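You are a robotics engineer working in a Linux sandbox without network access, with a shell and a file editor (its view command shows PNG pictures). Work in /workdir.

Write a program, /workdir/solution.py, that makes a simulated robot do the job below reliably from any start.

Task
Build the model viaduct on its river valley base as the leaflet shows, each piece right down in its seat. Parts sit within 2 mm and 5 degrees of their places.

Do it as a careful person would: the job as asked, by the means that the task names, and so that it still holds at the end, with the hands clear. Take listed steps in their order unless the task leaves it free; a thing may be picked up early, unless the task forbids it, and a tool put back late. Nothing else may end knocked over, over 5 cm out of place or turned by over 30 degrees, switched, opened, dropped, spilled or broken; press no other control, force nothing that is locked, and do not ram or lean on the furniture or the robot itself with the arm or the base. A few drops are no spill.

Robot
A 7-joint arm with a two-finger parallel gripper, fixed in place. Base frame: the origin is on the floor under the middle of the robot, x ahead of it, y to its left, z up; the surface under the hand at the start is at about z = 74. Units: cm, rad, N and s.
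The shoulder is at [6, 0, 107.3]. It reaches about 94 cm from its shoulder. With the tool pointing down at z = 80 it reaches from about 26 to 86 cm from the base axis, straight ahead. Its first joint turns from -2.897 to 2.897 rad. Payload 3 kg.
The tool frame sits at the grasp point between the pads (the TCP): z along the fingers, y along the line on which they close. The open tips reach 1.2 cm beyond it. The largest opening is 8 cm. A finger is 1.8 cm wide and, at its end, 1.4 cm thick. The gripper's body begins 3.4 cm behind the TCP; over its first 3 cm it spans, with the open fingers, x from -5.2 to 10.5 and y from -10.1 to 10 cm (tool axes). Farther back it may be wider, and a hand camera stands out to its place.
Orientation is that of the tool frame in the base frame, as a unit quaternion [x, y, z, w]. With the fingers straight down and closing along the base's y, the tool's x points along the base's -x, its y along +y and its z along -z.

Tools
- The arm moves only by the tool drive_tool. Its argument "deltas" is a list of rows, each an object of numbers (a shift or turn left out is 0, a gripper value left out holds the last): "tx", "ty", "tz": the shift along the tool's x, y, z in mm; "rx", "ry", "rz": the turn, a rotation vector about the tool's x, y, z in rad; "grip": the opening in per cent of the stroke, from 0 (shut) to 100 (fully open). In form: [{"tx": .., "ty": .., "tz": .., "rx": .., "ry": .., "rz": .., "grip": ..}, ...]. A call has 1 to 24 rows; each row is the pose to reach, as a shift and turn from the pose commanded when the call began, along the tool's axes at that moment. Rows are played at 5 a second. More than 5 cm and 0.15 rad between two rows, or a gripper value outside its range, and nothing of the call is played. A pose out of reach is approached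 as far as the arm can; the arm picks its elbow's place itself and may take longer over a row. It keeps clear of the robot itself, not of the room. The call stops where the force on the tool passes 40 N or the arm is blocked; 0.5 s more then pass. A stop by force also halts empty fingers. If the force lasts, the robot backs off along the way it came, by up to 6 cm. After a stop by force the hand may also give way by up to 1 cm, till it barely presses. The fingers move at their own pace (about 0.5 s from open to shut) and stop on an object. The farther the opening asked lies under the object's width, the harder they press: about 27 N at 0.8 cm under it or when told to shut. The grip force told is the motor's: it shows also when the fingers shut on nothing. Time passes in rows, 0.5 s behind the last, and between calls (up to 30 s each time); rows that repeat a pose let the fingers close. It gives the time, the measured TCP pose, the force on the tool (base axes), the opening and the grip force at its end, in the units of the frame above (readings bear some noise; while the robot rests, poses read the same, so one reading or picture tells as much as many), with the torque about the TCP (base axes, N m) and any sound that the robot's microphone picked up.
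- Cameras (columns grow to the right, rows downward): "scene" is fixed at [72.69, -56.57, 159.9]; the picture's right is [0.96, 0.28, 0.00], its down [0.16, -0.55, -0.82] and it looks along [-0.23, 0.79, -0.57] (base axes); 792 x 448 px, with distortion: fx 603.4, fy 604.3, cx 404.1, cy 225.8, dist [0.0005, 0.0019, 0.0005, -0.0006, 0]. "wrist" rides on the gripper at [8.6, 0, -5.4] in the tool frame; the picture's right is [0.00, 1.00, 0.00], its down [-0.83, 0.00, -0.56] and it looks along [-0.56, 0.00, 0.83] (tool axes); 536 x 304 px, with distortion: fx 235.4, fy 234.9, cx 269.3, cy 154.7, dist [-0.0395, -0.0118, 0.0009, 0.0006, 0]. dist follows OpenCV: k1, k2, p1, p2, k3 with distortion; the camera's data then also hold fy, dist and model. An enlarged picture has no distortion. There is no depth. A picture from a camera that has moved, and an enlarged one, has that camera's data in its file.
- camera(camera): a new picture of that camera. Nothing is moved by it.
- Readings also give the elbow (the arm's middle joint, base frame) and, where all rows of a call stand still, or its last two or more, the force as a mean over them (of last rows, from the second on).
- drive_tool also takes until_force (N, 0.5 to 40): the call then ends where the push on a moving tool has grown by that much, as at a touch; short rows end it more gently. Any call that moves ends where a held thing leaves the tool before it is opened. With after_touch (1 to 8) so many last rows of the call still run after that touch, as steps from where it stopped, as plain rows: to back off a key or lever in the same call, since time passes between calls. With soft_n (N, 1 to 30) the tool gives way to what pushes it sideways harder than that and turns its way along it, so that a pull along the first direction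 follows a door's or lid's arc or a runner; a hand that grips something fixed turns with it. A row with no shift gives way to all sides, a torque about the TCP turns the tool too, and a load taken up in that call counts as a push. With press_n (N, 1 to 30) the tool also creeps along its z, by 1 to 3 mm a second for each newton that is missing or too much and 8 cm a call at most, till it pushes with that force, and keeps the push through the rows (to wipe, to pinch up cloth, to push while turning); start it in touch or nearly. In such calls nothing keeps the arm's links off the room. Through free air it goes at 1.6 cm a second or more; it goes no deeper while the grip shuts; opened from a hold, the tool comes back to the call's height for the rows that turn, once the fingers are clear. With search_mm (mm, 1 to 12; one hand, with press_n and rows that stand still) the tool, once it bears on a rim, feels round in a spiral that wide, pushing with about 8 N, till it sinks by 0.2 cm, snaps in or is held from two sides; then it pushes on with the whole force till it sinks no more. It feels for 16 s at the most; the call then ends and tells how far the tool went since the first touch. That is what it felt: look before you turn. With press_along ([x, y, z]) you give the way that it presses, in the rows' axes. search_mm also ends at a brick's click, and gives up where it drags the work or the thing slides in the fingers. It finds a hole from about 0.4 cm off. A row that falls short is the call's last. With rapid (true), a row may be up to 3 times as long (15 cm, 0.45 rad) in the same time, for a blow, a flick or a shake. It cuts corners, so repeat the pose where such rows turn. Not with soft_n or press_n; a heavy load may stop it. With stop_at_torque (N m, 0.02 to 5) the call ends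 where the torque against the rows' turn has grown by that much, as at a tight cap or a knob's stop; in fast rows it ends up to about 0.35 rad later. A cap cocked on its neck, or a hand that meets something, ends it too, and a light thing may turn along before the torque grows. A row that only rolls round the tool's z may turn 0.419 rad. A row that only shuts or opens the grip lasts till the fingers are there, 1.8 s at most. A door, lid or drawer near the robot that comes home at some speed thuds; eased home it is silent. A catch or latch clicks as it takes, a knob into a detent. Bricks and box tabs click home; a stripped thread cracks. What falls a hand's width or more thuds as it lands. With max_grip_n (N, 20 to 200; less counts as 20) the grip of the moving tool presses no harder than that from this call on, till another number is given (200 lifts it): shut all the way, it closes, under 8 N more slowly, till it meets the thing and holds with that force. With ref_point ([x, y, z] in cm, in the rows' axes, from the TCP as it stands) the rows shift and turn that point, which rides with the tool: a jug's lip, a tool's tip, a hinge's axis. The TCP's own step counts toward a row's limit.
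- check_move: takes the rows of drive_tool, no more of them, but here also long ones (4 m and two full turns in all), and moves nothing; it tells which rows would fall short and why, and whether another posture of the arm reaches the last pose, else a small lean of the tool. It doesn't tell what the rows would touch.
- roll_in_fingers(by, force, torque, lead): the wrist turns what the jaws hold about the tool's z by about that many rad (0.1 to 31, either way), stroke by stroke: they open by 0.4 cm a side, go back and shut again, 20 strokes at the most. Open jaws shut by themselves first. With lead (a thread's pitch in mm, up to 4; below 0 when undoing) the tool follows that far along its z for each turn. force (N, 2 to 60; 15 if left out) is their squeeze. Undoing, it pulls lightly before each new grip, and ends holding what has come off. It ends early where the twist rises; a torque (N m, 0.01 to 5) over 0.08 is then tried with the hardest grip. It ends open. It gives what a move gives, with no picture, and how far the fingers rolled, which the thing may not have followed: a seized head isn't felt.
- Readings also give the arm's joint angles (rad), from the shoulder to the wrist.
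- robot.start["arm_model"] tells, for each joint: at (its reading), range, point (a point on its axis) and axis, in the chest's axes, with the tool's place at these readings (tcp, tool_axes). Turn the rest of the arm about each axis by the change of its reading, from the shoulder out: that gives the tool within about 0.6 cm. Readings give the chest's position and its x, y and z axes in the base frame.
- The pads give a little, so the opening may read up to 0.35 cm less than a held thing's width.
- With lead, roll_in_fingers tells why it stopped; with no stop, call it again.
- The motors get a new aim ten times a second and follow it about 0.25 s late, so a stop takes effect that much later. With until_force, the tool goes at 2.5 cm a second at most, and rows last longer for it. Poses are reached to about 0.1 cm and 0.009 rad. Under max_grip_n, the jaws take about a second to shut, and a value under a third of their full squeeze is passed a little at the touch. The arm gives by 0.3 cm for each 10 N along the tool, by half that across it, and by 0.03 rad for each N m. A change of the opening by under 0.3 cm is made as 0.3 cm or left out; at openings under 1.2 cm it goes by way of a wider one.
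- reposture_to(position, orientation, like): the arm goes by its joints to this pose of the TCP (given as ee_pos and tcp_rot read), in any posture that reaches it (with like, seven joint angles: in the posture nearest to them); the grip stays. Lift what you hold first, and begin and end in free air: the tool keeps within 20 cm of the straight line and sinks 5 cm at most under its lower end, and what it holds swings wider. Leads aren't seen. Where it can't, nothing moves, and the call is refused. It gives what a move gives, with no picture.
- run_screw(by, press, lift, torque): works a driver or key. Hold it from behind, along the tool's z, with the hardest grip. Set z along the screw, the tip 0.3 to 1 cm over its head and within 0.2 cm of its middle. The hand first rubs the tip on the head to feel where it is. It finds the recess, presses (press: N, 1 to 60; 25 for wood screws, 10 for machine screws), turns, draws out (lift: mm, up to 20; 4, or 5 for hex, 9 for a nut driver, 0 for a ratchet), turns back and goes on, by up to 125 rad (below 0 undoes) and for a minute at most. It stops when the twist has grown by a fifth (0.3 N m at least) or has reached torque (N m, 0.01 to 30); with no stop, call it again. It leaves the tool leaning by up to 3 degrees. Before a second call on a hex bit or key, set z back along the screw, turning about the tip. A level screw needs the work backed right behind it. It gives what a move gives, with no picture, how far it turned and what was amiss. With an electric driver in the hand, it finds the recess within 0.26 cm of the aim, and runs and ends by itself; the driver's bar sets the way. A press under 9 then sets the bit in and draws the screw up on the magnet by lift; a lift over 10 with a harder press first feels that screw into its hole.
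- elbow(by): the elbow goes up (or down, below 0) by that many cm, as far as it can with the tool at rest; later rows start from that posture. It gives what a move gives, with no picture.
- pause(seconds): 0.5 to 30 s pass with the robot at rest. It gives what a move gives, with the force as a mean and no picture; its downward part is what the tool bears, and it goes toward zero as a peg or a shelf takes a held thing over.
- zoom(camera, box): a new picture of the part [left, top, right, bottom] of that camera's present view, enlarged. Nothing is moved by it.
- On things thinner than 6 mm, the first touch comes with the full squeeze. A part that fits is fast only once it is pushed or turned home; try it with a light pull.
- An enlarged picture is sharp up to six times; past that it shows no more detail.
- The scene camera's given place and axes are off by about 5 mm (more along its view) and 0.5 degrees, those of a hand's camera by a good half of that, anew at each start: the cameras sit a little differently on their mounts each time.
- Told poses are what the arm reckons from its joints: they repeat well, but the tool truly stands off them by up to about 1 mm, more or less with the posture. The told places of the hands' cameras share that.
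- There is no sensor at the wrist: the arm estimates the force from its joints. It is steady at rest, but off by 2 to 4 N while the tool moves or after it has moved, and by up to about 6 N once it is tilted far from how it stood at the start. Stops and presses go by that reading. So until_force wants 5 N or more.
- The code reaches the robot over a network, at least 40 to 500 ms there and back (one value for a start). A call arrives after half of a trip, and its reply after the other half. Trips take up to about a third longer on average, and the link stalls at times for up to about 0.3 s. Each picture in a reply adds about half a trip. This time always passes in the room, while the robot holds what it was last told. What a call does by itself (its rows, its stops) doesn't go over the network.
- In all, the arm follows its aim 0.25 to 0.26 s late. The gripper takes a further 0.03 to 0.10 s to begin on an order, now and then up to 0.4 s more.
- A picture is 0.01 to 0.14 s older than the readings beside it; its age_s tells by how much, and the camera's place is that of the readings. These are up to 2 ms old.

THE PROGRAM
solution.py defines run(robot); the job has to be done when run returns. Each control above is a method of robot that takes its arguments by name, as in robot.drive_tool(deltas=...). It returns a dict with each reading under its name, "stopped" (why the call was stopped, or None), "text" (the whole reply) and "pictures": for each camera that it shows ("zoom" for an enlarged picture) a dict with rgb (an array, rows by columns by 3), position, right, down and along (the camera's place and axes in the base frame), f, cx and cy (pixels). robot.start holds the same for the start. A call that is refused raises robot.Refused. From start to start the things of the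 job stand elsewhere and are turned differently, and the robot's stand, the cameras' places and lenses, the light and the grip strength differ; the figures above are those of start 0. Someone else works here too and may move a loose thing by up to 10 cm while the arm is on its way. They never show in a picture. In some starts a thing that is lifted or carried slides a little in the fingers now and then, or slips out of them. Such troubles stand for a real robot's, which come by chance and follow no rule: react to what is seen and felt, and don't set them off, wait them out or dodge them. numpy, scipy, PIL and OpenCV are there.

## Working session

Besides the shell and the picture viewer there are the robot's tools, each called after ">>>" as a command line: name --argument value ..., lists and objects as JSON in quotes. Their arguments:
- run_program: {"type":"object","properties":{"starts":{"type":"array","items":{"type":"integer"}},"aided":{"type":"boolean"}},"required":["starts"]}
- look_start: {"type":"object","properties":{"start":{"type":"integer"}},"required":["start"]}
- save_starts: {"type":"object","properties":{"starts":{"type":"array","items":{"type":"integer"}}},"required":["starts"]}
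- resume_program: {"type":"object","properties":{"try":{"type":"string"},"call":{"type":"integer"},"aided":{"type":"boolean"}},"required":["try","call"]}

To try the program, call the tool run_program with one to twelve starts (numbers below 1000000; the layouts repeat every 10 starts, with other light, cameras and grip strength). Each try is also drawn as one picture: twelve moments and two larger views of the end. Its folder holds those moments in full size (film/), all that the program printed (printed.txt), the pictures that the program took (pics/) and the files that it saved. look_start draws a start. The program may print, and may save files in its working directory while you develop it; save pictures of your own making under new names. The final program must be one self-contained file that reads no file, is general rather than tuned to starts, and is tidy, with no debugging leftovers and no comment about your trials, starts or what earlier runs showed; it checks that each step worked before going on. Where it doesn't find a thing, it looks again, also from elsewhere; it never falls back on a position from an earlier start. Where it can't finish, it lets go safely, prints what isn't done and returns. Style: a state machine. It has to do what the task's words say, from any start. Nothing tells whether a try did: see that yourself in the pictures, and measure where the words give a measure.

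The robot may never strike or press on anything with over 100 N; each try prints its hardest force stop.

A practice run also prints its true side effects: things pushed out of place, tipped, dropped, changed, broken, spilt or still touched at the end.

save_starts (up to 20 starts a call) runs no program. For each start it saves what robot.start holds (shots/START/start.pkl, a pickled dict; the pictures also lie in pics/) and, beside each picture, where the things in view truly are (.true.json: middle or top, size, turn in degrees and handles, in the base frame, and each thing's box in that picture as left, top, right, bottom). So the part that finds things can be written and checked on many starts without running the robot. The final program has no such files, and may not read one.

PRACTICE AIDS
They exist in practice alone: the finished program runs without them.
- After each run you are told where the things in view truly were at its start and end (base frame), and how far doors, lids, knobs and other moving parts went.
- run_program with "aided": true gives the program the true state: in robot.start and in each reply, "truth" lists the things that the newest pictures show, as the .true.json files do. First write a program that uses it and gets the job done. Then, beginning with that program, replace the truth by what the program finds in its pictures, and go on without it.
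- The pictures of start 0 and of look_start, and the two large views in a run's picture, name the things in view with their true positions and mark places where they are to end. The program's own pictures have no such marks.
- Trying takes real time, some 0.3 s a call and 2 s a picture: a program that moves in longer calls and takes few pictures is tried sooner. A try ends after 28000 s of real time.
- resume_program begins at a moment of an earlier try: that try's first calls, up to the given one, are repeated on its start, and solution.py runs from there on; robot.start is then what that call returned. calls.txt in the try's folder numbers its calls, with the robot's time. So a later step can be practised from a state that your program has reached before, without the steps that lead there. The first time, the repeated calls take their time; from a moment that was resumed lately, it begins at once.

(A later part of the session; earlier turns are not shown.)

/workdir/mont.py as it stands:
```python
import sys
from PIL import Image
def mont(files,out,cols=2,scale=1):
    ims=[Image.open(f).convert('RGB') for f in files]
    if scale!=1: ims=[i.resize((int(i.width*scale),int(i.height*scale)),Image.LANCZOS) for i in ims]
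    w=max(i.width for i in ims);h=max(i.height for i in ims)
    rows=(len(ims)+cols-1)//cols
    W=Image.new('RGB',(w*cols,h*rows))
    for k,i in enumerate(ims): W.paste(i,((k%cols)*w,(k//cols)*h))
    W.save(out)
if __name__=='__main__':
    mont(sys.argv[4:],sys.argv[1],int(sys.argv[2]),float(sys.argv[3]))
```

```bash
cd /workdir; cut -c1-200 runs/028_start42/log.txt | grep -v TEXT
```

```text
ALIGN  [built 3, clock 0, real 0, call 73] 
   L001 base q=0.73 d=[-0.00 -0.02 -0.01] r=[-0.1 -0.1 0.2] (0.1s)
   L002 pier q=0.77 d=[-0.00 0.00 -0.00] r=[0.1 -0.0 -0.1] (0.1s)
   #76 drive n=2 {'until_force': 7} -> [49.86 58.04 82.57] yaw-131.0 lean0.3 F[2.5 1.7 0.6] gap2.47/27 J[1.1 0.9 -0.2 1.4 0.2 0.9 -0.0]  
      miss [-0.04 -0.04 -0.08] [0 3 4]
   L003 base q=0.72 d=[-0.00 0.00 -0.01] r=[-0.1 -0.0 -0.0] (0.1s)
   L004 pier q=0.77 d=[-0.00 0.00 -0.00] r=[0.1 -0.1 -0.1] (0.1s)
INSERT  [built 3, clock 149, real 4, call 78] 
   #79 drive n=15 {'until_force': 14.0} -> [49.91 58.16 81.26] yaw-130.8 lean0.1 F[1.0 1.5 2.7] gap2.47/27 J[1.1 0.9 -0.2 1.4 0.2 0.9 -0.0] STOP stopped in row 15: the force on the tool changed by as 
      miss [0.01 0.09 0.82] [3 1 5]
RELEASE  [built 3, clock 154, real 11, call 79] 
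   #80 drive n=2  -> [49.87 58.07 81.22] yaw-130.8 lean0.1 F[1.5 1.1 0.5] gap4.27/0 J[1.1 0.9 -0.2 1.4 0.2 0.9 -0.0]  
      miss [-0.04 -0.09 -0.04] [0 0 0]
   #81 drive n=6  -> [49.93 58.12 86.60] yaw-130.9 lean0.1 F[-0.4 2.3 1.0] gap4.27/0 J[1.1 0.8 -0.2 1.4 0.2 0.9 -0.0]  
      miss [0.02 -0.04 -0.10] [0 0 -1]
VERIFY  [built 3, clock 157, real 13, call 81] 
   L005 pier q=0.86 d=[0.05 -0.04 -0.01] r=[-0.0 -0.0 0.2] (0.1s)
   L006 base q=0.80 d=[0.01 -0.02 0.02] r=[0.1 0.1 -0.0] (0.1s)
   L007 pier q=0.86 d=[-0.04 0.05 -0.05] r=[0.1 -0.0 0.2] (0.1s)
SELECT  [built 4, clock 157, real 15, call 83] 
```

```bash
cd /workdir/dev; cat > hk_cling.py <<'E'
"""dev-only: the first release does not open the jaws"""
done=[]
def before(L,b,state,S,log,cfg):
    if state.__name__=='release' and not done:
        done.append(b.job.leaving); b.job.leaving=0
    elif len(done)==1:
        b.job.leaving=done[0]; done.append(0)
E
```

```text
(no output)
```

>>> resume_program --try "025_start42" --call 73

```text
start 42: the program ran to its end; ended at 170 s after 23 calls; force stops 0; side effects: none; picture: runs/029_start42/film.png
truly, at the start (base frame, cm): river valley base middle [44.6, 60.1, 76.2], turned -41.0 degrees; pier footing middle [50.1, 22.7, 76.1], turned -42.0 degrees; viaduct pier middle [58.5, 28.9, 77.6], turned -42.0 degrees; viaduct abutment middle [64.6, 36.9, 81.9], turned -42.0 degrees; pier footing middle [54.7, 18.5, 76.1], turned -42.0 degrees; viaduct pier middle [64.4, 23.5, 77.6], turned -42.0 degrees; viaduct abutment middle [71.4, 30.7, 81.9], turned -42.0 degrees; viaduct arch middle [6.4, 68.5, 77.9], turned -40.0 degrees; viaduct arch middle [13.1, 76.4, 77.9], turned -40.0 degrees; viaduct arch middle [19.9, 84.4, 77.9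], turned -40.0 degrees; ballasted track middle [29.4, 42.0, 75.2], turned -39.0 degrees; brick parapet middle [21.7, 54.9, 76.0], turned -39.0 degrees; brick parapet middle [32.6, 46.1, 76.0], turned -39.0 degrees; brick parapet middle [43.5, 37.3, 76.0], turned -39.0 degrees; brick parapet middle [24.0, 57.7, 76.0], turned -39.0 degrees; brick parapet middle [34.9, 48.9, 76.0], turned -39.0 degrees
truly, at the end (base frame, cm): river valley base middle [44.6, 60.1, 76.2], turned -41.0 degrees; pier footing middle [41.8, 65.1, 76.9], turned -41.0 degrees; viaduct pier middle [41.8, 65.1, 80.6], turned -41.0 degrees; viaduct abutment middle [64.6, 36.9, 81.9], turned -42.0 degrees; pier footing middle [49.9, 58.0, 76.9], turned -41.0 degrees; viaduct pier middle [50.0, 58.0, 80.6], turned -41.0 degrees; viaduct abutment middle [71.4, 30.7, 81.9], turned -42.0 degrees; viaduct arch middle [6.4, 68.5, 77.9], turned -40.0 degrees; viaduct arch middle [13.1, 76.4, 77.9], turned -40.0 degrees; viaduct arch middle [19.9, 84.4, 77.9], turned -40.0 degrees; ballasted track middle [29.4, 42.0, 75.2], turned -39.0 degrees; brick parapet middle [21.7, 54.9, 76.0], turned -39.0 degrees; brick parapet middle [32.6, 46.1, 76.0], turned -39.0 degrees; brick parapet middle [43.5, 37.3, 76.0], turned -39.0 degrees; brick parapet middle [24.0, 57.7, 76.0], turned -39.0 degrees; brick parapet middle [34.9, 48.9, 76.0], turned -39.0 degrees
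built 4 calls 96 clock 170 real 46 3:the pier clings to the hand
```

```bash
cd /workdir; cut -c1-170 runs/029_start42/log.txt | grep -v "TEXT\| miss"
```

```text
ALIGN  [built 3, clock 0, real 0, call 73] 
   L001 base q=0.71 d=[-0.02 -0.02 0.01] r=[-0.0 -0.1 0.2] (0.1s)
   L002 pier q=0.79 d=[-0.01 0.00 -0.00] r=[0.1 -0.0 -0.1] (0.1s)
   #76 drive n=2 {'until_force': 7} -> [49.89 58.05 82.69] yaw-130.9 lean0.2 F[1.8 1.1 1.1] gap2.47/27 J[1.1 0.9 -0.2 1.4 0.2 0.9 -0.0]  
   L003 base q=0.75 d=[0.01 -0.00 -0.02] r=[-0.1 -0.0 0.0] (0.1s)
   L004 pier q=0.74 d=[-0.01 0.00 -0.00] r=[0.0 -0.0 -0.0] (0.1s)
INSERT  [built 3, clock 149, real 7, call 78] 
   #79 drive n=15 {'until_force': 14.0} -> [49.93 58.15 81.26] yaw-130.8 lean0.1 F[0.7 -0.4 2.7] gap2.47/27 J[1.1 0.9 -0.2 1.4 0.2 0.9 -0.0] STOP stopped in row 15: the f
RELEASE  [built 3, clock 154, real 14, call 79] 
   #80 drive n=2  -> [49.92 58.07 81.26] yaw-131.0 lean0.1 F[2.0 1.4 0.3] gap2.47/27 J[1.1 0.9 -0.2 1.4 0.2 0.9 -0.0]  
   #81 drive n=6  -> [49.92 58.09 86.71] yaw-131.0 lean0.1 F[1.1 2.3 0.0] gap2.47/27 J[1.1 0.8 -0.2 1.4 0.2 0.9 -0.0]  
VERIFY  [built 3, clock 156, real 19, call 81] 
   L005 pier q=0.05 d=[0.09 -0.01 -0.00] r=[-0.0 0.0 0.2] (0.1s)
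   L006 pier q=0.13 d=[0.10 1.16 -0.01] r=[0.0 0.0 0.4] (0.1s)
   #84 drive n=2  -> [49.92 58.09 86.69] yaw-131.0 lean0.1 F[1.0 2.3 0.3] gap2.47/27 J[1.1 0.8 -0.2 1.4 0.2 0.9 -0.0]  
!! SETBACK the pier clings to the hand
CARRY  [built 3, clock 158, real 23, call 84] 
   #85 drive n=3  -> [49.94 58.10 88.13] yaw-131.0 lean0.1 F[1.3 2.3 1.6] gap2.47/27 J[1.1 0.8 -0.2 1.4 0.2 1.0 -0.0]  
   #86 drive n=5  -> [49.83 58.06 83.06] yaw-131.4 lean0.2 F[1.5 -0.1 -0.4] gap2.47/28 J[1.1 0.9 -0.2 1.4 0.2 0.9 -0.0]  
ALIGN  [built 3, clock 161, real 27, call 86] 
   L007 base q=0.75 d=[-0.02 0.02 0.00] r=[-0.1 -0.1 -0.0] (0.1s)
   L008 pier q=0.75 d=[-0.00 0.00 -0.00] r=[0.1 -0.0 -0.0] (0.1s)
   #89 drive n=2 {'until_force': 7} -> [49.85 58.04 82.66] yaw-131.3 lean0.1 F[1.5 0.6 0.0] gap2.47/27 J[1.1 0.9 -0.2 1.4 0.2 0.9 -0.0]  
   L009 base q=0.71 d=[0.02 0.01 -0.00] r=[-0.0 -0.0 -0.0] (0.1s)
   L010 pier q=0.77 d=[-0.00 0.00 -0.01] r=[0.1 -0.1 -0.1] (0.1s)
INSERT  [built 3, clock 162, real 34, call 91] 
   #92 drive n=15 {'until_force': 14.0} -> [49.97 58.11 81.24] yaw-131.3 lean0.1 F[0.3 0.0 1.7] gap2.47/27 J[1.1 0.9 -0.2 1.4 0.2 0.9 -0.0] STOP stopped in row 15: the fo
RELEASE  [built 3, clock 167, real 42, call 92] 
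   #93 drive n=2  -> [49.84 58.01 81.22] yaw-131.3 lean0.1 F[0.4 1.1 -0.5] gap4.27/0 J[1.1 0.9 -0.2 1.4 0.2 0.9 -0.0]  
   #94 drive n=6  -> [49.88 58.11 86.66] yaw-131.3 lean0.1 F[1.4 -0.4 1.0] gap4.27/0 J[1.1 0.8 -0.2 1.4 0.2 0.9 -0.0]  
VERIFY  [built 3, clock 170, real 45, call 94] 
   L011 pier q=0.85 d=[-0.05 -0.05 -0.04] r=[-0.1 0.0 -0.4] (0.1s)
   L012 base q=0.80 d=[0.02 0.01 0.00] r=[0.1 0.1 0.0] (0.1s)
   L013 pier q=0.86 d=[0.04 0.03 -0.05] r=[0.1 -0.0 -0.4] (0.1s)
SELECT  [built 4, clock 170, real 46, call 96] 
```

```bash
cd /workdir/dev; echo '{"overlay":0,"record":1,"joints":1,"max_setbacks":12}' > cfg.json; df -h /workdir | tail -1; du -sh ../runs
```

```text
/dev/vda        252G  6.5G   75G   8% /
5.0G	../runs
```

>>> run_program --starts '[50,51,52,53,54,55,56,57,58,59]'

```text
start 50: the program ran to its end; ended at 595 s after 383 calls; force stops 0; side effects: none; picture: runs/030_start50/film.png
truly, at the start (base frame, cm): river valley base middle [45.3, 58.7, 76.2], turned -52.0 degrees; pier footing middle [53.0, 22.7, 76.1], turned -39.0 degrees; viaduct pier middle [61.0, 29.5, 77.6], turned -39.0 degrees; viaduct abutment middle [66.6, 37.8, 81.9], turned -39.0 degrees; pier footing middle [57.8, 18.8, 76.1], turned -39.0 degrees; viaduct pier middle [67.2, 24.5, 77.6], turned -39.0 degrees; viaduct abutment middle [73.8, 32.0, 81.9], turned -39.0 degrees; viaduct arch middle [4.5, 73.5, 77.9], turned -59.0 degrees; viaduct arch middle [13.5, 78.8, 77.9], turned -59.0 degrees; viaduct arch middle [22.4, 84.1, 77.9], turned -59.0 degrees; ballasted track middle [29.0, 43.1, 75.2], turned -45.0 degrees; brick parapet middle [22.8, 56.7, 76.0], turned -45.0 degrees; brick parapet middle [32.7, 46.8, 76.0], turned -45.0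 degrees; brick parapet middle [42.6, 36.9, 76.0], turned -45.0 degrees; brick parapet middle [25.3, 59.3, 76.0], turned -45.0 degrees; brick parapet middle [35.2, 49.4, 76.0], turned -45.0 degrees
truly, at the end (base frame, cm): river valley base middle [45.3, 58.7, 76.2], turned -52.0 degrees; pier footing middle [43.5, 64.2, 76.9], turned -52.0 degrees; viaduct pier middle [43.5, 64.2, 80.6], turned -52.0 degrees; viaduct abutment middle [36.1, 73.5, 84.9], turned 129.0 degrees; pier footing middle [50.2, 55.7, 76.9], turned -52.0 degrees; viaduct pier middle [50.2, 55.7, 80.6], turned -52.0 degrees; viaduct abutment middle [57.6, 46.4, 84.9], turned -52.0 degrees; viaduct arch middle [40.2, 68.4, 86.4], turned -51.0 degrees; viaduct arch middle [53.6, 51.5, 86.4], turned -52.0 degrees; viaduct arch middle [46.9, 59.9, 86.4], turned -52.0 degrees; ballasted track middle [46.8, 59.9, 90.3], turned -51.0 degrees; brick parapet middle [42.0, 69.8, 90.5], turned -51.0 degrees; brick parapet middle [48.7, 61.3, 90.5], turned -52.0 degrees; brick parapet middle [51.8, 50.1, 90.5], turned -52.0 degrees; brick parapet middle [55.4, 52.9, 90.5], turned -52.0 degrees; brick parapet middle [38.4, 66.9, 90.5], turned -51.0 degrees
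The viaduct is built.
built 17 calls 383 clock 595 real 1067 10:the parapet is not where it was

start 51: the program ran to its end; ended at 309 s after 103 calls; force stops 0; side effects: none; picture: runs/030_start51/film.png
truly, at the start (base frame, cm): river valley base middle [44.2, 58.6, 76.2], turned -50.0 degrees; pier footing middle [51.0, 24.0, 76.1], turned -44.0 degrees; viaduct pier middle [59.6, 30.0, 77.6], turned -44.0 degrees; viaduct abutment middle [66.0, 37.8, 81.9], turned -44.0 degrees; pier footing middle [55.5, 19.7, 76.1], turned -44.0 degrees; viaduct pier middle [65.4, 24.5, 77.6], turned -44.0 degrees; viaduct abutment middle [72.6, 31.4, 81.9], turned -44.0 degrees; viaduct arch middle [5.2, 72.2, 77.9], turned -54.0 degrees; viaduct arch middle [13.6, 78.4, 77.9], turned -54.0 degrees; viaduct arch middle [22.0, 84.6, 77.9], turned -54.0 degrees; ballasted track middle [29.5, 41.9, 75.2], turned -45.0 degrees; brick parapet middle [23.2, 55.5, 76.0], turned -45.0 degrees; brick parapet middle [33.1, 45.6, 76.0], turned -45.0 degrees; brick parapet middle [43.0, 35.7, 76.0], turned -45.0 degrees; brick parapet middle [25.8, 58.0, 76.0], turned -45.0 degrees; brick parapet middle [35.7, 48.1, 76.0], turned -45.0 degrees
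truly, at the end (base frame, cm): river valley base middle [44.2, 58.6, 76.2], turned -50.0 degrees; pier footing middle [42.2, 64.0, 76.9], turned -50.0 degrees; viaduct pier middle [59.6, 30.0, 77.6], turned -44.0 degrees; viaduct abutment middle [66.0, 37.8, 81.9], turned -44.0 degrees; pier footing middle [52.5, 29.5, 76.1], turned 173.0 degrees; viaduct pier middle [65.4, 24.5, 77.6], turned -44.0 degrees; viaduct abutment middle [72.6, 31.4, 81.9], turned -44.0 degrees; viaduct arch middle [5.2, 72.2, 77.9], turned -54.0 degrees; viaduct arch middle [13.6, 78.4, 77.9], turned -54.0 degrees; viaduct arch middle [22.0, 84.6, 77.9], turned -54.0 degrees; ballasted track middle [29.5, 41.9, 75.2], turned -45.0 degrees; brick parapet middle [23.2, 55.5, 76.0], turned -45.0 degrees; brick parapet middle [33.1, 45.6, 76.0], turned -45.0 degrees; brick parapet middle [43.0, 35.7, 76.0], turned -45.0 degrees; brick parapet middle [25.8, 58.0, 76.0], turned -45.0 degrees; brick parapet middle [35.7, 48.1, 76.0], turned -45.0 degrees
Trouble: no pier footing can be taken.
Trouble: no pier footing can be taken.
Trouble: no pier footing can be taken.
Not done: 1 x pier footing, 2 x pier, 2 x abutment, 3 x arch, 1 x track, 6 x parapet, 1 x hut
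built 1 calls 103 clock 309 real 520 1:the pier footing slipped out; 1:no pier footing can be taken; 1:no pier footing can be taken; 1:no pier footing can be taken

start 52: the program ran to its end; ended at 1056 s after 496 calls; force stops 0; side effects: none; picture: runs/030_start52/film.png
truly, at the start (base frame, cm): river valley base middle [44.6, 60.1, 76.2], turned -41.0 degrees; pier footing middle [50.1, 22.7, 76.1], turned -42.0 degrees; viaduct pier middle [58.5, 28.9, 77.6], turned -42.0 degrees; viaduct abutment middle [64.6, 36.9, 81.9], turned -42.0 degrees; pier footing middle [54.7, 18.5, 76.1], turned -42.0 degrees; viaduct pier middle [64.4, 23.5, 77.6], turned -42.0 degrees; viaduct abutment middle [71.4, 30.7, 81.9], turned -42.0 degrees; viaduct arch middle [6.4, 68.5, 77.9], turned -40.0 degrees; viaduct arch middle [13.1, 76.4, 77.9], turned -40.0 degrees; viaduct arch middle [19.9, 84.4, 77.9], turned -40.0 degrees; ballasted track middle [29.4, 42.0, 75.2], turned -39.0 degrees; brick parapet middle [21.7, 54.9, 76.0], turned -39.0 degrees; brick parapet middle [32.6, 46.1, 76.0], turned -39.0 degrees; brick parapet middle [43.5, 37.3, 76.0], turned -39.0 degrees; brick parapet middle [24.0, 57.7, 76.0], turned -39.0 degrees; brick parapet middle [34.9, 48.9, 76.0], turned -39.0 degrees
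truly, at the end (base frame, cm): river valley base middle [44.6, 60.1, 76.2], turned -41.0 degrees; pier footing middle [41.8, 65.2, 76.9], turned -41.0 degrees; viaduct pier middle [41.9, 65.2, 80.7], turned -41.0 degrees; viaduct abutment middle [32.8, 72.9, 84.9], turned 140.0 degrees; pier footing middle [50.0, 58.0, 76.9], turned -41.0 degrees; viaduct pier middle [50.0, 58.0, 80.6], turned -41.0 degrees; viaduct abutment middle [58.9, 50.2, 84.9], turned -41.0 degrees; viaduct arch middle [37.8, 68.7, 86.4], turned -40.0 degrees; viaduct arch middle [54.1, 54.5, 86.4], turned 139.0 degrees; viaduct arch middle [45.9, 61.6, 86.4], turned -41.0 degrees; ballasted track middle [45.9, 61.6, 90.4], turned -41.0 degrees; brick parapet middle [40.1, 70.3, 90.7], turned -40.0 degrees; brick parapet middle [47.3, 63.1, 90.5], turned -41.0 degrees; brick parapet middle [47.5, 31.9, 75.2], turned 40.0 degrees; brick parapet middle [55.6, 56.2, 90.5], turned 139.0 degrees; brick parapet middle [34.9, 48.9, 76.0], turned -39.0 degrees
Trouble: the parapet is not to be seen over its seat.
built 12 calls 496 clock 1056 real 1889 12:the parapet does not go down into its seat; 12:the parapet does not go down into its seat; 12:the parapet does not go down into its seat; 12:the parapet is not to be seen over its seat; 12:the parapet does not go down into its seat; 12:the parapet is not to be seen over its seat; 12:the parapet is not to be seen over its seat; 12:the parapet is not to be seen over its seat; 12:the parapet is not seated; 12:the parapet has moved; 12:the parapet is not where it was; 12:the parapet is not where it was; 12:the parapet is not where it was

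start 53: the program ran to its end; ended at 821 s after 457 calls; force stops 0; side effects: none; picture: runs/030_start53/film.png
truly, at the start (base frame, cm): river valley base middle [44.4, 58.6, 76.2], turned -47.0 degrees; pier footing middle [52.0, 26.1, 76.1], turned -48.0 degrees; viaduct pier middle [61.0, 31.5, 77.6], turned -48.0 degrees; viaduct abutment middle [67.9, 38.7, 81.9], turned -48.0 degrees; pier footing middle [56.1, 21.5, 76.1], turned -48.0 degrees; viaduct pier middle [66.3, 25.5, 77.6], turned -48.0 degrees; viaduct abutment middle [74.1, 31.9, 81.9], turned -48.0 degrees; viaduct arch middle [4.7, 70.9, 77.9], turned -48.0 degrees; viaduct arch middle [12.4, 77.9, 77.9], turned -48.0 degrees; viaduct arch middle [20.1, 84.9, 77.9], turned -48.0 degrees; ballasted track middle [29.3, 43.7, 75.2], turned -46.0 degrees; brick parapet middle [23.4, 57.5, 76.0], turned -46.0 degrees; brick parapet middle [33.1, 47.3, 76.0], turned -46.0 degrees; brick parapet middle [42.8, 37.2, 76.0], turned -46.0 degrees; brick parapet middle [26.1, 59.9, 76.0], turned -46.0 degrees; brick parapet middle [35.7, 49.8, 76.0], turned -46.0 degrees
truly, at the end (base frame, cm): river valley base middle [44.4, 58.6, 76.2], turned -47.0 degrees; pier footing middle [42.2, 63.9, 76.9], turned -48.0 degrees; viaduct pier middle [42.3, 63.9, 80.6], turned -48.0 degrees; viaduct abutment middle [34.2, 72.7, 84.9], turned 133.0 degrees; pier footing middle [49.5, 56.0, 76.9], turned -48.0 degrees; viaduct pier middle [49.6, 56.0, 80.6], turned -48.0 degrees; viaduct abutment middle [57.7, 47.2, 84.9], turned -47.0 degrees; viaduct arch middle [38.6, 67.9, 86.4], turned -47.0 degrees; viaduct arch middle [53.2, 52.0, 86.4], turned -47.0 degrees; viaduct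 arch middle [46.0, 59.9, 86.4], turned -47.0 degrees; ballasted track middle [45.9, 59.9, 90.3], turned -47.0 degrees; brick parapet middle [40.3, 69.4, 90.5], turned -47.0 degrees; brick parapet middle [47.6, 61.5, 90.5], turned -47.0 degrees; brick parapet middle [51.6, 50.4, 90.5], turned -47.0 degrees; brick parapet middle [54.9, 53.5, 90.5], turned -47.0 degrees; brick parapet middle [37.0, 66.3, 90.5], turned -47.0 degrees
The viaduct is built.
built 17 calls 457 clock 821 real 1668 15:the parapet does not go down into its seat; 15:the parapet does not go down into its seat; 15:the parapet does not go down into its seat; 15:the parapet does not go down into its seat

start 54: the program ran to its end; ended at 750 s after 399 calls; force stops 0; side effects: none; picture: runs/030_start54/film.png
truly, at the start (base frame, cm): river valley base middle [45.0, 59.3, 76.2], turned -50.0 degrees; pier footing middle [52.2, 21.7, 76.1], turned -36.0 degrees; viaduct pier middle [59.9, 28.9, 77.6], turned -36.0 degrees; viaduct abutment middle [65.2, 37.4, 81.9], turned -36.0 degrees; pier footing middle [57.3, 18.1, 76.1], turned -36.0 degrees; viaduct pier middle [66.4, 24.2, 77.6], turned -36.0 degrees; viaduct abutment middle [72.6, 32.0, 81.9], turned -36.0 degrees; viaduct arch middle [0.8, 75.9, 77.9], turned -63.0 degrees; viaduct arch middle [10.1, 80.6, 77.9], turned -63.0 degrees; viaduct arch middle [19.3, 85.4, 77.9], turned -63.0 degrees; ballasted track middle [28.1, 43.9, 75.2], turned -49.0 degrees; brick parapet middle [22.8, 57.8, 76.0], turned -49.0 degrees; brick parapet middle [32.0, 47.3, 76.0], turned -49.0 degrees; brick parapet middle [41.2, 36.7, 76.0], turned -49.0 degrees; brick parapet middle [25.5, 60.2, 76.0], turned -49.0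 degrees; brick parapet middle [34.7, 49.6, 76.0], turned -49.0 degrees
truly, at the end (base frame, cm): river valley base middle [45.0, 59.4, 76.2], turned -50.0 degrees; pier footing middle [43.1, 64.8, 76.9], turned -50.0 degrees; viaduct pier middle [43.1, 64.8, 80.6], turned -50.0 degrees; viaduct abutment middle [35.5, 73.9, 84.9], turned 130.0 degrees; pier footing middle [50.0, 56.5, 76.9], turned -50.0 degrees; viaduct pier middle [50.1, 56.5, 80.6], turned -50.0 degrees; viaduct abutment middle [57.7, 47.4, 84.9], turned -50.0 degrees; viaduct arch middle [39.7, 68.9, 86.4], turned -50.0 degrees; viaduct arch middle [53.5, 52.4, 86.4], turned -50.0 degrees; viaduct arch middle [46.6, 60.6, 86.4], turned -50.0 degrees; ballasted track middle [46.6, 60.6, 90.3], turned -50.0 degrees; brick parapet middle [41.5, 70.4, 90.5], turned -50.0 degrees; brick parapet middle [48.4, 62.1, 90.5], turned -50.0 degrees; brick parapet middle [51.8, 50.9, 90.5], turned -50.0 degrees; brick parapet middle [55.3, 53.9, 90.5], turned -50.0 degrees; brick parapet middle [37.9, 67.5, 90.5], turned -50.0 degrees
Trouble: no track can be taken.
The viaduct is built.
built 17 calls 399 clock 750 real 1200 9:no track can be taken

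start 55: the program ran to its end; ended at 200 s after 58 calls; force stops 0; side effects: none; picture: runs/030_start55/film.png
truly, at the start (base frame, cm): river valley base middle [45.1, 57.9, 76.2], turned -40.0 degrees; pier footing middle [51.9, 25.2, 76.1], turned -46.0 degrees; viaduct pier middle [60.7, 31.0, 77.6], turned -46.0 degrees; viaduct abutment middle [67.3, 38.5, 81.9], turned -46.0 degrees; pier footing middle [56.2, 20.8, 76.1], turned -46.0 degrees; viaduct pier middle [66.2, 25.3, 77.6], turned -46.0 degrees; viaduct abutment middle [73.7, 32.0, 81.9], turned -46.0 degrees; viaduct arch middle [7.0, 73.6, 77.9], turned -54.0 degrees; viaduct arch middle [15.3, 79.7, 77.9], turned -54.0 degrees; viaduct arch middle [23.7, 85.9, 77.9], turned -54.0 degrees; ballasted track middle [28.0, 43.3, 75.2], turned -46.0 degrees; brick parapet middle [21.9, 57.0, 76.0], turned -46.0 degrees; brick parapet middle [31.7, 47.0, 76.0], turned -46.0 degrees; brick parapet middle [41.5, 37.0, 76.0], turned -46.0 degrees; brick parapet middle [24.5, 59.5, 76.0], turned -46.0 degrees; brick parapet middle [34.3, 49.5, 76.0], turned -46.0 degrees
truly, at the end (base frame, cm): river valley base middle [45.1, 57.9, 76.2], turned -40.0 degrees; pier footing middle [54.7, 25.1, 76.1], turned -42.0 degrees; viaduct pier middle [60.7, 31.0, 77.6], turned -46.0 degrees; viaduct abutment middle [67.3, 38.5, 81.9], turned -46.0 degrees; pier footing middle [56.2, 20.8, 76.1], turned -46.0 degrees; viaduct pier middle [66.2, 25.3, 77.6], turned -46.0 degrees; viaduct abutment middle [73.7, 32.0, 81.9], turned -46.0 degrees; viaduct arch middle [7.0, 73.6, 77.9], turned -54.0 degrees; viaduct arch middle [15.3, 79.7, 77.9], turned -54.0 degrees; viaduct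 arch middle [23.7, 85.9, 77.9], turned -54.0 degrees; ballasted track middle [28.0, 43.3, 75.2], turned -46.0 degrees; brick parapet middle [21.9, 57.0, 76.0], turned -46.0 degrees; brick parapet middle [31.7, 47.0, 76.0], turned -46.0 degrees; brick parapet middle [41.5, 37.0, 76.0], turned -46.0 degrees; brick parapet middle [24.5, 59.5, 76.0], turned -46.0 degrees; brick parapet middle [34.3, 49.5, 76.0], turned -46.0 degrees
Trouble: no pier footing can be taken.
Trouble: no pier footing can be taken.
Trouble: no pier footing can be taken.
Not done: 2 x pier footing, 2 x pier, 2 x abutment, 3 x arch, 1 x track, 6 x parapet, 1 x hut
built 0 calls 58 clock 200 real 360 0:the pier footing is not where it was; 0:no pier footing can be taken; 0:no pier footing can be taken; 0:no pier footing can be taken

start 56: the program ran to its end; ended at 1065 s after 365 calls; force stops 0; side effects: none; picture: runs/030_start56/film.png
truly, at the start (base frame, cm): river valley base middle [44.6, 59.4, 76.2], turned -41.0 degrees; pier footing middle [49.9, 24.9, 76.1], turned -47.0 degrees; viaduct pier middle [58.8, 30.4, 77.6], turned -47.0 degrees; viaduct abutment middle [65.6, 37.8, 81.9], turned -47.0 degrees; pier footing middle [54.1, 20.3, 76.1], turned -47.0 degrees; viaduct pier middle [64.3, 24.5, 77.6], turned -47.0 degrees; viaduct abutment middle [71.9, 31.1, 81.9], turned -47.0 degrees; viaduct arch middle [6.7, 72.3, 77.9], turned -50.0 degrees; viaduct arch middle [14.6, 79.0, 77.9], turned -50.0 degrees; viaduct arch middle [22.6, 85.8, 77.9], turned -50.0 degrees; ballasted track middle [29.0, 43.1, 75.2], turned -45.0 degrees; brick parapet middle [22.8, 56.7, 76.0], turned -45.0 degrees; brick parapet middle [32.7, 46.8, 76.0], turned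 -45.0 degrees; brick parapet middle [42.6, 36.9, 76.0], turned -45.0 degrees; brick parapet middle [25.3, 59.3, 76.0], turned -45.0 degrees; brick parapet middle [35.2, 49.4, 76.0], turned -45.0 degrees
truly, at the end (base frame, cm): river valley base middle [44.6, 59.4, 76.2], turned -41.0 degrees; pier footing middle [41.9, 64.5, 76.9], turned -42.0 degrees; viaduct pier middle [41.9, 64.5, 80.7], turned -41.0 degrees; viaduct abutment middle [32.9, 72.4, 84.9], turned 139.0 degrees; pier footing middle [50.0, 57.4, 76.9], turned -41.0 degrees; viaduct pier middle [50.0, 57.4, 80.6], turned -41.0 degrees; viaduct abutment middle [58.9, 49.5, 84.9], turned -41.0 degrees; viaduct arch middle [37.8, 68.1, 86.4], turned -41.0 degrees; viaduct arch middle [15.5, 74.4, 77.9], turned -79.0 degrees; viaduct arch middle [54.1, 53.8, 86.4], turned 139.0 degrees; ballasted track middle [29.0, 43.1, 75.2], turned -45.0 degrees; brick parapet middle [22.8, 56.7, 76.0], turned -45.0 degrees; brick parapet middle [32.7, 46.8, 76.0], turned -45.0 degrees; brick parapet middle [42.6, 36.9, 76.0], turned -45.0 degrees; brick parapet middle [25.3, 59.3, 76.0], turned -45.0 degrees; brick parapet middle [35.2, 49.4, 76.0], turned -45.0 degrees
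Trouble: the arch is not to be seen over its seat.
Trouble: no arch can be taken.
Trouble: no arch can be taken.
Not done: 1 x arch, 1 x track, 6 x parapet, 1 x hut
built 8 calls 365 clock 1065 real 1531 0:the pier footing slipped out; 7:the arch slipped out; 8:the arch does not go down into its seat; 8:the arch is not to be seen over its seat; 8:the arch is not to be seen over its seat; 8:the arch is not to be seen over its seat; 8:the arch is not to be seen over its seat; 8:no arch can be taken; 8:no arch can be taken

start 57: the program ran to its end; ended at 1104 s after 593 calls; force stops 0; side effects: via parapet5 is still touched; via track does not stay where it was left; picture: runs/030_start57/film.png
truly, at the start (base frame, cm): river valley base middle [45.9, 58.3, 76.2], turned -40.0 degrees; pier footing middle [52.1, 25.2, 76.1], turned -45.0 degrees; viaduct pier middle [60.8, 31.1, 77.6], turned -45.0 degrees; viaduct abutment middle [67.3, 38.7, 81.9], turned -45.0 degrees; pier footing middle [56.5, 20.9, 76.1], turned -45.0 degrees; viaduct pier middle [66.5, 25.5, 77.6], turned -45.0 degrees; viaduct abutment middle [73.8, 32.2, 81.9], turned -45.0 degrees; viaduct arch middle [7.5, 69.0, 77.9], turned -47.0 degrees; viaduct arch middle [15.1, 76.1, 77.9], turned -47.0 degrees; viaduct arch middle [22.7, 83.2, 77.9], turned -47.0 degrees; ballasted track middle [29.9, 41.8, 75.2], turned -44.0 degrees; brick parapet middle [23.4, 55.2, 76.0], turned -44.0 degrees; brick parapet middle [33.5, 45.5, 76.0], turned -44.0 degrees; brick parapet middle [43.6, 35.8, 76.0], turned -44.0 degrees; brick parapet middle [25.9, 57.8, 76.0], turned -44.0 degrees; brick parapet middle [36.0, 48.1, 76.0], turned -44.0 degrees
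truly, at the end (base frame, cm): river valley base middle [45.9, 58.3, 76.2], turned -40.0 degrees; pier footing middle [43.0, 63.3, 76.9], turned -40.0 degrees; viaduct pier middle [43.1, 63.3, 80.6], turned -40.0 degrees; viaduct abutment middle [33.9, 70.9, 84.9], turned 140.0 degrees; pier footing middle [51.3, 56.4, 76.9], turned -40.0 degrees; viaduct pier middle [51.4, 56.3, 80.7], turned -40.0 degrees; viaduct abutment middle [60.6, 48.7, 84.9], turned -39.0 degrees; viaduct arch middle [38.9, 66.7, 86.4], turned -40.0 degrees; viaduct arch middle [55.5, 52.9, 86.4], turned 141.0 degrees; viaduct arch middle [47.2, 59.8, 86.4], turned -40.0 degrees; ballasted track middle [47.3, 59.8, 90.5], turned -40.0 degrees; brick parapet middle [40.4, 68.5, 90.5], turned -40.0 degrees; brick parapet middle [48.7, 61.5, 90.5], turned -40.0 degrees; brick parapet middle [54.2, 50.9, 91.9], turned -39.0 degrees; brick parapet middle [56.9, 54.7, 90.5], turned 141.0 degrees; brick parapet middle [37.5, 65.0, 90.5], turned -40.0 degrees
Trouble: the parapet does not go down into its seat.
built 15 calls 593 clock 1104 real 2356 12:the parapet is not seated; 12:the parapet is not where it was; 15:the parapet does not go down into its seat; 15:the parapet does not go down into its seat; 15:the parapet does not go down into its seat; 15:the parapet does not go down into its seat; 15:the parapet does not go down into its seat; 15:the parapet does not go down into its seat; 15:the parapet does not go down into its seat; 15:the parapet does not go down into its seat; 15:the parapet does not go down into its seat; 15:the parapet does not go down into its seat; 15:the parapet does not go down into its seat

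start 58: the program ran to its end; ended at 906 s after 439 calls; force stops 0; side effects: none; picture: runs/030_start58/film.png
truly, at the start (base frame, cm): river valley base middle [44.8, 58.1, 76.2], turned -43.0 degrees; pier footing middle [51.8, 24.3, 76.1], turned -44.0 degrees; viaduct pier middle [60.3, 30.4, 77.6], turned -44.0 degrees; viaduct abutment middle [66.7, 38.1, 81.9], turned -44.0 degrees; pier footing middle [56.3, 20.0, 76.1], turned -44.0 degrees; viaduct pier middle [66.1, 24.8, 77.6], turned -44.0 degrees; viaduct abutment middle [73.3, 31.8, 81.9], turned -44.0 degrees; viaduct arch middle [4.8, 70.7, 77.9], turned -50.0 degrees; viaduct arch middle [12.8, 77.4, 77.9], turned -50.0 degrees; viaduct arch middle [20.8, 84.1, 77.9], turned -50.0 degrees; ballasted track middle [28.9, 44.8, 75.2], turned -45.0 degrees; brick parapet middle [22.6, 58.3, 76.0], turned -45.0 degrees; brick parapet middle [32.6, 48.5, 76.0], turned -45.0 degrees; brick parapet middle [42.6, 38.6, 76.0], turned -45.0 degrees; brick parapet middle [25.1, 60.8, 76.0], turned -45.0 degrees; brick parapet middle [35.1, 51.0, 76.0], turned -45.0 degrees
truly, at the end (base frame, cm): river valley base middle [44.8, 58.1, 76.2], turned -43.0 degrees; pier footing middle [42.2, 63.2, 76.9], turned -43.0 degrees; viaduct pier middle [42.2, 63.2, 80.6], turned -43.0 degrees; viaduct abutment middle [33.4, 71.3, 84.9], turned 137.0 degrees; pier footing middle [50.1, 55.9, 76.9], turned -43.0 degrees; viaduct abutment middle [58.9, 47.8, 84.9], turned -43.0 degrees; viaduct arch middle [38.2, 66.9, 86.4], turned -43.0 degrees; viaduct arch middle [54.1, 52.2, 86.4], turned -43.0 degrees; viaduct arch middle [46.1, 59.5, 86.4], turned -43.0 degrees; ballasted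 track middle [46.2, 59.6, 90.3], turned -43.0 degrees; brick parapet middle [39.8, 68.6, 90.5], turned -42.0 degrees; brick parapet middle [55.7, 53.9, 90.5], turned -43.0 degrees; brick parapet middle [52.6, 50.6, 90.5], turned -43.0 degrees; brick parapet middle [25.2, 60.8, 76.0], turned -44.0 degrees; brick parapet middle [47.7, 61.2, 90.5], turned -43.0 degrees; brick parapet middle [36.7, 65.2, 90.5], turned -43.0 degrees
Trouble: the parapet could not be gripped.
Trouble: the parapet could not be gripped.
Trouble: the parapet could not be gripped.
built 15 calls 439 clock 905 real 1337 9:the track does not go down into its seat; 15:the parapet could not be gripped; 15:the parapet could not be gripped; 15:the parapet could not be gripped; 15:the parapet could not be gripped; 15:the parapet could not be gripped; 15:the parapet could not be gripped; 15:the parapet could not be gripped; 15:the parapet could not be gripped; 15:the parapet could not be gripped; 15:the parapet could not be gripped; 15:the parapet could not be gripped; 15:the parapet could not be gripped

start 59: the program ran to its end; ended at 913 s after 507 calls; force stops 0; side effects: none; picture: runs/030_start59/film.png
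truly, at the start (base frame, cm): river valley base middle [42.9, 57.8, 76.2], turned -44.0 degrees; pier footing middle [52.4, 25.2, 76.1], turned -43.0 degrees; viaduct pier middle [60.8, 31.4, 77.6], turned -43.0 degrees; viaduct abutment middle [67.0, 39.3, 81.9], turned -43.0 degrees; pier footing middle [56.9, 21.0, 76.1], turned -43.0 degrees; viaduct pier middle [66.7, 26.0, 77.6], turned -43.0 degrees; viaduct abutment middle [73.8, 33.1, 81.9], turned -43.0 degrees; viaduct arch middle [6.6, 71.8, 77.9], turned -53.0 degrees; viaduct arch middle [14.9, 78.1, 77.9], turned -53.0 degrees; viaduct arch middle [23.1, 84.4, 77.9], turned -53.0 degrees; ballasted track middle [29.0, 43.1, 75.2], turned -45.0 degrees; brick parapet middle [22.8, 56.7, 76.0], turned -45.0 degrees; brick parapet middle [32.7, 46.8, 76.0], turned -45.0 degrees; brick parapet middle [42.6, 36.9, 76.0], turned -45.0 degrees; brick parapet middle [25.3, 59.3, 76.0], turned -45.0 degrees; brick parapet middle [35.2, 49.4, 76.0], turned -45.0 degrees
truly, at the end (base frame, cm): river valley base middle [42.9, 57.8, 76.2], turned -44.0 degrees; pier footing middle [40.4, 63.0, 76.9], turned -44.0 degrees; viaduct pier middle [40.4, 63.1, 80.6], turned -44.0 degrees; viaduct abutment middle [31.8, 71.3, 84.9], turned 136.0 degrees; pier footing middle [48.2, 55.6, 76.9], turned -44.0 degrees; viaduct pier middle [48.2, 55.6, 80.6], turned -44.0 degrees; viaduct abutment middle [56.7, 47.3, 84.9], turned -44.0 degrees; viaduct arch middle [36.5, 66.8, 86.4], turned -44.0 degrees; viaduct arch middle [44.3, 59.3, 86.4], turned -44.0 degrees; viaduct arch middle [52.1, 51.9, 86.4], turned -44.0 degrees; ballasted track middle [44.3, 59.3, 90.3], turned -44.0 degrees; brick parapet middle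 [53.7, 53.5, 90.5], turned -44.0 degrees; brick parapet middle [45.9, 61.0, 90.5], turned -44.0 degrees; brick parapet middle [34.9, 65.1, 90.5], turned -44.0 degrees; brick parapet middle [38.1, 68.4, 90.5], turned -44.0 degrees; brick parapet middle [57.7, 22.5, 79.9], turned 23.0 degrees
Trouble: no parapet can be taken.
Trouble: the way is blocked.
Trouble: the way is blocked.
Not done: 1 x parapet, 1 x hut
built 15 calls 507 clock 913 real 1500 1:the pier footing could not be gripped; 8:the parapet has moved; 15:no parapet can be taken; 15:the parapet has moved; 15:the way is blocked; 15:the way is blocked; 15:the way is blocked; 15:the way is blocked; 15:the way is blocked; 15:the way is blocked
```

```bash
cd /workdir; grep -v " miss \|TEXT" runs/030_start51/log.txt | sed 's/ J\[.*\]//' | awk '/built 1,/{p=1} p' | cut -c1-170 | head -70
```

```text
SELECT  [built 1, clock 79, real 202, call 32] 
APPROACH  [built 1, clock 79, real 202, call 32] pier footing step 1 at [55.52 19.71 74.60] lean 0 open [5.0 4.4]
   #33 drive n=18  -> [55.57 19.64 80.87] yaw-134.5 lean0.1 F[0.2 0.4 0.4] gap4.96/0  
   L021 pier footing q=0.94 d=[0.03 0.03 0.04] r=[0.0 -0.0 0.1] (0.0s)
GRASP  [built 1, clock 83, real 206, call 34] 
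   #35 drive n=11 {'until_force': 8} -> [55.48 19.78 76.27] yaw-133.8 lean0.2 F[-1.8 0.6 3.7] gap4.93/0  
   #36 drive n=2  -> [55.49 19.73 76.23] yaw-133.8 lean0.3 F[-0.3 -0.4 2.1] gap3.16/34  
   L022 pier footing q=0.81 d=[0.01 0.02 -0.02] r=[-0.3 -0.2 0.2] (0.0s)
CARRY  [built 1, clock 88, real 210, call 37] 
   #38 drive n=3  -> [55.49 19.78 77.74] yaw-133.8 lean0.3 F[-0.2 1.1 0.8] gap3.16/34  
   #39 drive n=17  -> [52.73 35.98 84.65] yaw-136.8 lean0.5 F[-1.2 0.8 0.7] gap0.00/27 STOP stopped in row 10: the held thing left the tool; the commanded pose is now the
!! SETBACK the pier footing slipped out
SEEK  [built 1, clock 91, real 215, call 39] 
   #40 drive n=5  -> [52.70 36.02 95.05] yaw-136.7 lean0.5 F[-0.1 -0.3 1.0] gap0.00/26  
   #41 drive n=2  -> [52.70 36.02 95.04] yaw-136.7 lean0.4 F[-0.2 -0.4 1.0] gap8.00/0  
   #42 drive n=11  -> [53.14 26.56 95.95] yaw-87.6 lean0.2 F[-0.9 0.6 0.1] gap8.00/0  
   #44 drive n=20  -> [43.38 37.20 96.03] yaw172.7 lean0.1 F[-0.5 -0.4 1.1] gap8.00/0  
   #46 drive n=24  -> [48.40 41.09 95.96] yaw-59.3 lean0.1 F[-1.9 1.2 -0.2] gap8.00/0  
   #47 drive n=24  -> [53.80 45.18 96.01] yaw78.6 lean0.2 F[-1.0 -0.4 -0.1] gap8.00/0  
   #48 drive n=2  -> [54.01 45.27 96.01] yaw82.7 lean0.3 F[-0.7 -0.3 -0.6] gap8.00/0  
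   L023 abutment q=0.77 d=[-0.02 -0.00 0.01] r=[-0.0 -0.0 -0.1] (0.1s)
   L024 parapet q=0.85 d=[-0.02 -0.02 0.02] r=[-0.0 0.0 -0.1] (0.1s)
   L025 parapet q=0.75 d=[-0.01 -0.01 0.02] r=[0.0 0.0 0.1] (0.1s)
   L026 pier footing q=0.01 d=[-0.02 0.00 0.01] r=[-0.0 -0.0 -0.0] (0.1s)
   L027 pier footing q=0.12 d=[0.74 -0.34 -0.73] r=[1.0 1.3 -0.1] (0.2s)
   L028 pier footing q=0.00 d=[-0.00 -0.00 0.01] r=[0.0 -0.0 -0.0] (0.2s)
   L029 pier footing q=0.05 d=[-0.15 -0.01 0.32] r=[0.1 -0.3 0.0] (0.1s)
   S030
   search pier footing spots=3096 views=3 (8.5s): [52.16 29.77 77.51]-6.6TILT146
SELECT  [built 1, clock 114, real 247, call 49] 
!! SETBACK no pier footing can be taken
START_AFRESH  [built 1, clock 114, real 247, call 49] 
SELECT  [built 1, clock 114, real 247, call 49] 
SURVEY  [built 1, clock 114, real 247, call 49] 
   #50 drive n=3  -> [53.90 45.28 101.00] yaw82.7 lean0.1 F[-1.3 -0.5 1.3] gap8.00/0  
   #51 drive n=2  -> [53.91 45.29 100.96] yaw82.7 lean0.2 F[-1.3 -0.5 1.3] gap8.00/0  
   #52 drive n=24  -> [56.64 21.39 101.00] yaw-57.2 lean0.3 F[-0.3 0.1 1.4] gap8.00/0  
   #53 drive n=10  -> [57.52 14.06 100.99] yaw-100.2 lean0.2 F[-0.8 0.3 -0.9] gap8.00/0  
   #55 drive n=19  -> [37.53 27.44 100.91] yaw179.7 lean12.1 F[0.9 -1.0 1.3] gap8.00/0  
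   #57 drive n=10  -> [37.50 51.75 101.00] yaw145.0 lean0.1 F[-0.7 0.3 0.5] gap8.00/0  
   #59 drive n=18  -> [32.58 48.86 101.03] yaw-140.0 lean14.8 F[-1.9 0.2 2.3] gap8.00/0  
   #61 drive n=21  -> [40.03 45.28 101.01] yaw-65.0 lean12.0 F[-1.2 0.5 0.9] gap8.00/0  
   #63 drive n=12  -> [14.90 64.57 101.05] yaw-120.3 lean0.3 F[0.1 -0.9 1.1] gap8.00/0  
   L031 base q=0.83 d=[0.04 -0.00 0.01] r=[0.1 -0.0 -0.0] (0.1s)
   calibrate [0.096 -0.075 -0.022] [-0.0036 0.0006 -0.0021] rise 0.000 (0.1s)
   L033 base q=0.84 d=[0.00 0.00 -0.00] r=[0.0 -0.0 -0.0] (0.1s)
   search masonry tray spots=2516 views=6 (2.8s): [62.22 26.96 74.01]135.8 [13.17 79.29 73.96]126.4 [4.81 80.50 73.96]36.4
   search pier footing spots=2967 views=6 (0.7s): 
   search pier spots=3744 views=6 (0.9s): [59.70 30.01 74.60]136.2 [65.43 24.48 74.61]135.8
   search abutment spots=2457 views=6 (2.4s): [66.49 37.34 74.62]-44.1 [73.10 30.94 74.63]-44.0
   search hut spots=4895 views=6 (1.9s): [60.22 15.20 74.62]-43.9
   search pier footing spots=2967 views=6 (0.8s): 
   search pier spots=3744 views=6 (1.1s): [59.71 30.01 74.60]-43.8 [65.43 24.48 74.61]-44.2
   search abutment spots=2457 views=6 (2.7s): [66.49 37.34 74.62]-44.1 [73.10 30.94 74.63]-44.0
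   search hut spots=4895 views=6 (1.7s): [60.22 15.20 74.62]-43.9
   search pier footing spots=2967 views=6 (0.6s): 
   search pier spots=3744 views=6 (1.7s): [24.28 81.49 74.56]126.7
   search abutment spots=2457 views=6 (1.2s): 
   search hut spots=4895 views=6 (0.9s): 
   search pier footing spots=2967 views=6 (0.8s): 
   search pier spots=3744 views=6 (1.6s): 
   search abutment spots=2457 views=6 (0.9s): 
   search hut spots=4895 views=6 (0.8s): 
   search pier footing spots=2967 views=6 (0.6s): 
   search pier spots=3744 views=6 (1.4s): 
   search abutment spots=2457 views=6 (0.9s): 
   search hut spots=4895 views=6 (0.8s): 
   search pier footing spots=2967 views=6 (0.6s): 
   search pier spots=3744 views=6 (1.2s): 
   search abutment spots=2457 views=6 (1.1s): 
```

```bash
cd /workdir; grep -v " miss \|TEXT" runs/030_start55/log.txt | sed 's/ J\[.*\]//' | cut -c1-200 | sed -n 20,75p
```

```text
   search pier footing spots=2967 views=6 (3.7s): [51.93 25.29 74.58]134.3 [56.25 20.85 74.59]134.5
   search pier spots=3744 views=6 (3.8s): [60.69 31.01 74.59]134.2 [66.28 25.28 74.58]134.5
   search abutment spots=2457 views=6 (13.4s): [67.71 38.14 74.60]-45.7 [74.13 31.55 74.59]-45.8
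   search hut spots=4895 views=6 (5.4s): [60.71 16.25 74.60]133.6
   search arch tray spots=1995 views=6 (15.8s): [15.43 79.77 73.99]126.8 [33.92 40.07 73.96]44.5 [24.89 49.27 73.97]44.4
   search arch spots=2622 views=6 (10.8s): [7.04 73.52 74.59]126.6 [15.38 79.71 74.58]126.5 [23.73 85.88 74.58]126.5
   search track tray spots=1521 views=6 (23.7s): [30.86 46.12 73.93]134.4 [34.95 41.95 73.95]134.6 [39.26 37.56 73.95]134.6
   search track spots=1197 views=6 (8.5s): [32.57 38.77 74.54]134.4
   search parapet spots=6 views=6 (0.5s): 
   search track spots=1197 views=6 (7.2s): [29.94 41.44 74.54]-45.6
   search parapet spots=6 views=6 (12.2s): [41.57 36.98 75.14]-45.5 [21.95 57.00 75.14]-45.5 [31.71 47.00 75.16]-45.7 [34.26 49.56 75.16]-45.3 [44.13 39.50 75.15]-45.6 [24.53 59.52 75.14]-45.5
   calibrate [-0.109 -0.241 0.532] [-0.0019 -0.0029 0.0023] rise 0.000 (2.2s)
SELECT  [built 0, clock 27, real 153, call 15] 
APPROACH  [built 0, clock 27, real 153, call 15] pier footing step 0 at [51.91 25.26 74.58] lean 0 open [5.0 4.4]
   #16 drive n=17  -> [51.93 25.33 80.66] yaw-135.4 lean0.0 F[0.3 -0.3 1.2] gap5.01/0  
   L009 pier footing q=0.04 d=[0.27 0.04 -0.00] r=[-0.0 0.0 0.1] (0.1s)
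   L010 pier footing q=0.11 d=[0.30 0.59 -0.00] r=[-0.0 0.0 4.1] (0.1s)
!! SETBACK the pier footing is not where it was
SEEK  [built 0, clock 62, real 173, call 17] 
   #18 drive n=7  -> [51.90 25.29 94.95] yaw-135.4 lean0.1 F[0.3 0.8 -1.2] gap5.01/0  
   #19 drive n=2  -> [51.90 25.29 94.96] yaw-136.0 lean0.0 F[1.0 1.0 -0.9] gap8.01/0  
   #20 drive n=9  -> [50.91 15.91 96.03] yaw-96.5 lean0.3 F[0.6 2.2 -1.1] gap8.01/0  
   #22 drive n=20  -> [42.86 27.86 95.98] yaw163.8 lean0.2 F[0.2 -0.7 0.7] gap8.01/0  
   #24 drive n=24  -> [48.36 30.89 95.97] yaw-68.4 lean0.2 F[0.5 0.0 0.3] gap8.01/0  
   #25 drive n=24  -> [54.25 34.25 95.97] yaw70.0 lean0.3 F[1.2 1.4 -0.9] gap8.01/0  
   #26 drive n=2  -> [54.53 34.26 95.97] yaw73.9 lean0.2 F[-0.4 2.1 -1.1] gap8.01/0  
   L011 pier footing q=0.56 d=[0.01 -0.01 -0.01] r=[0.0 0.0 0.0] (0.1s)
   L012 pier footing q=0.56 d=[-0.00 -0.00 -0.00] r=[0.0 0.0 0.0] (0.1s)
   L013 pier footing q=0.56 d=[0.00 -0.01 -0.01] r=[0.0 0.0 -0.2] (0.1s)
   L014 pier footing q=0.56 d=[0.00 0.00 -0.00] r=[0.0 0.0 0.0] (0.1s)
   L015 hut q=0.65 d=[0.02 0.02 -0.01] r=[-0.0 0.0 0.3] (0.1s)
   L016 hut q=0.65 d=[0.00 0.00 -0.00] r=[-0.0 0.0 0.1] (0.1s)
   L017 pier footing q=0.00 d=[0.00 0.00 0.00] r=[0.0 -0.0 -0.0] (0.0s)
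   L018 pier footing q=0.00 d=[0.00 0.00 0.00] r=[0.0 -0.0 -0.0] (0.0s)
   L019 pier footing q=0.03 d=[0.01 -0.00 0.01] r=[0.0 0.0 0.0] (0.1s)
   L020 pier footing q=0.09 d=[0.24 0.02 -0.42] r=[0.2 0.3 1.0] (0.1s)
   S021
   search pier footing spots=3096 views=3 (6.9s): [54.77 25.16 74.56]138.5
SELECT  [built 0, clock 84, real 204, call 27] 
!! SETBACK no pier footing can be taken
START_AFRESH  [built 0, clock 84, real 204, call 27] 
SELECT  [built 0, clock 84, real 204, call 27] 
SURVEY  [built 0, clock 84, real 204, call 27] 
   #28 drive n=3  -> [54.49 34.28 100.96] yaw73.7 lean0.2 F[1.1 1.2 -0.9] gap8.01/0  
   #29 drive n=2  -> [54.49 34.30 100.95] yaw73.9 lean0.3 F[1.2 1.0 -0.9] gap8.01/0  
   #30 drive n=24  -> [64.42 19.43 101.00] yaw-63.3 lean0.3 F[0.7 1.8 -0.3] gap8.01/0  
   #31 drive n=7  -> [66.28 16.57 101.00] yaw-89.6 lean0.2 F[-0.6 2.1 0.1] gap8.01/0  
   #33 drive n=19  -> [44.19 26.00 100.98] yaw-169.6 lean12.0 F[0.6 0.7 -0.4] gap8.01/0  
   #35 drive n=10  -> [39.76 49.93 100.98] yaw155.2 lean0.1 F[0.4 1.2 -0.9] gap8.01/0  
   #37 drive n=18  -> [35.47 46.24 100.99] yaw-129.7 lean15.1 F[1.5 0.6 -0.4] gap8.01/0  
   #39 drive n=21  -> [43.49 44.06 101.02] yaw-54.8 lean12.0 F[-0.1 -0.9 0.2] gap8.01/0  
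   #41 drive n=12  -> [15.24 58.34 100.91] yaw-109.7 lean0.3 F[2.0 1.1 0.1] gap8.01/0  
   L022 base q=0.84 d=[-0.01 0.02 0.03] r=[0.1 0.0 0.0] (0.1s)
   calibrate [-0.112 -0.199 0.572] [-0.0007 -0.0025 0.0021] rise 0.000 (0.2s)
   L024 base q=0.84 d=[0.00 0.00 0.00] r=[0.1 0.0 0.0] (0.1s)
   L025 base q=0.84 d=[0.00 0.00 -0.00] r=[0.0 -0.0 0.0] (0.1s)
```

```bash
cd /workdir; python3 mont.py /tmp/w.png 1 0.8 runs/030_start51/dbg/030_search.jpg runs/030_start55/dbg/021_search.jpg
```

```text
(no output)
```

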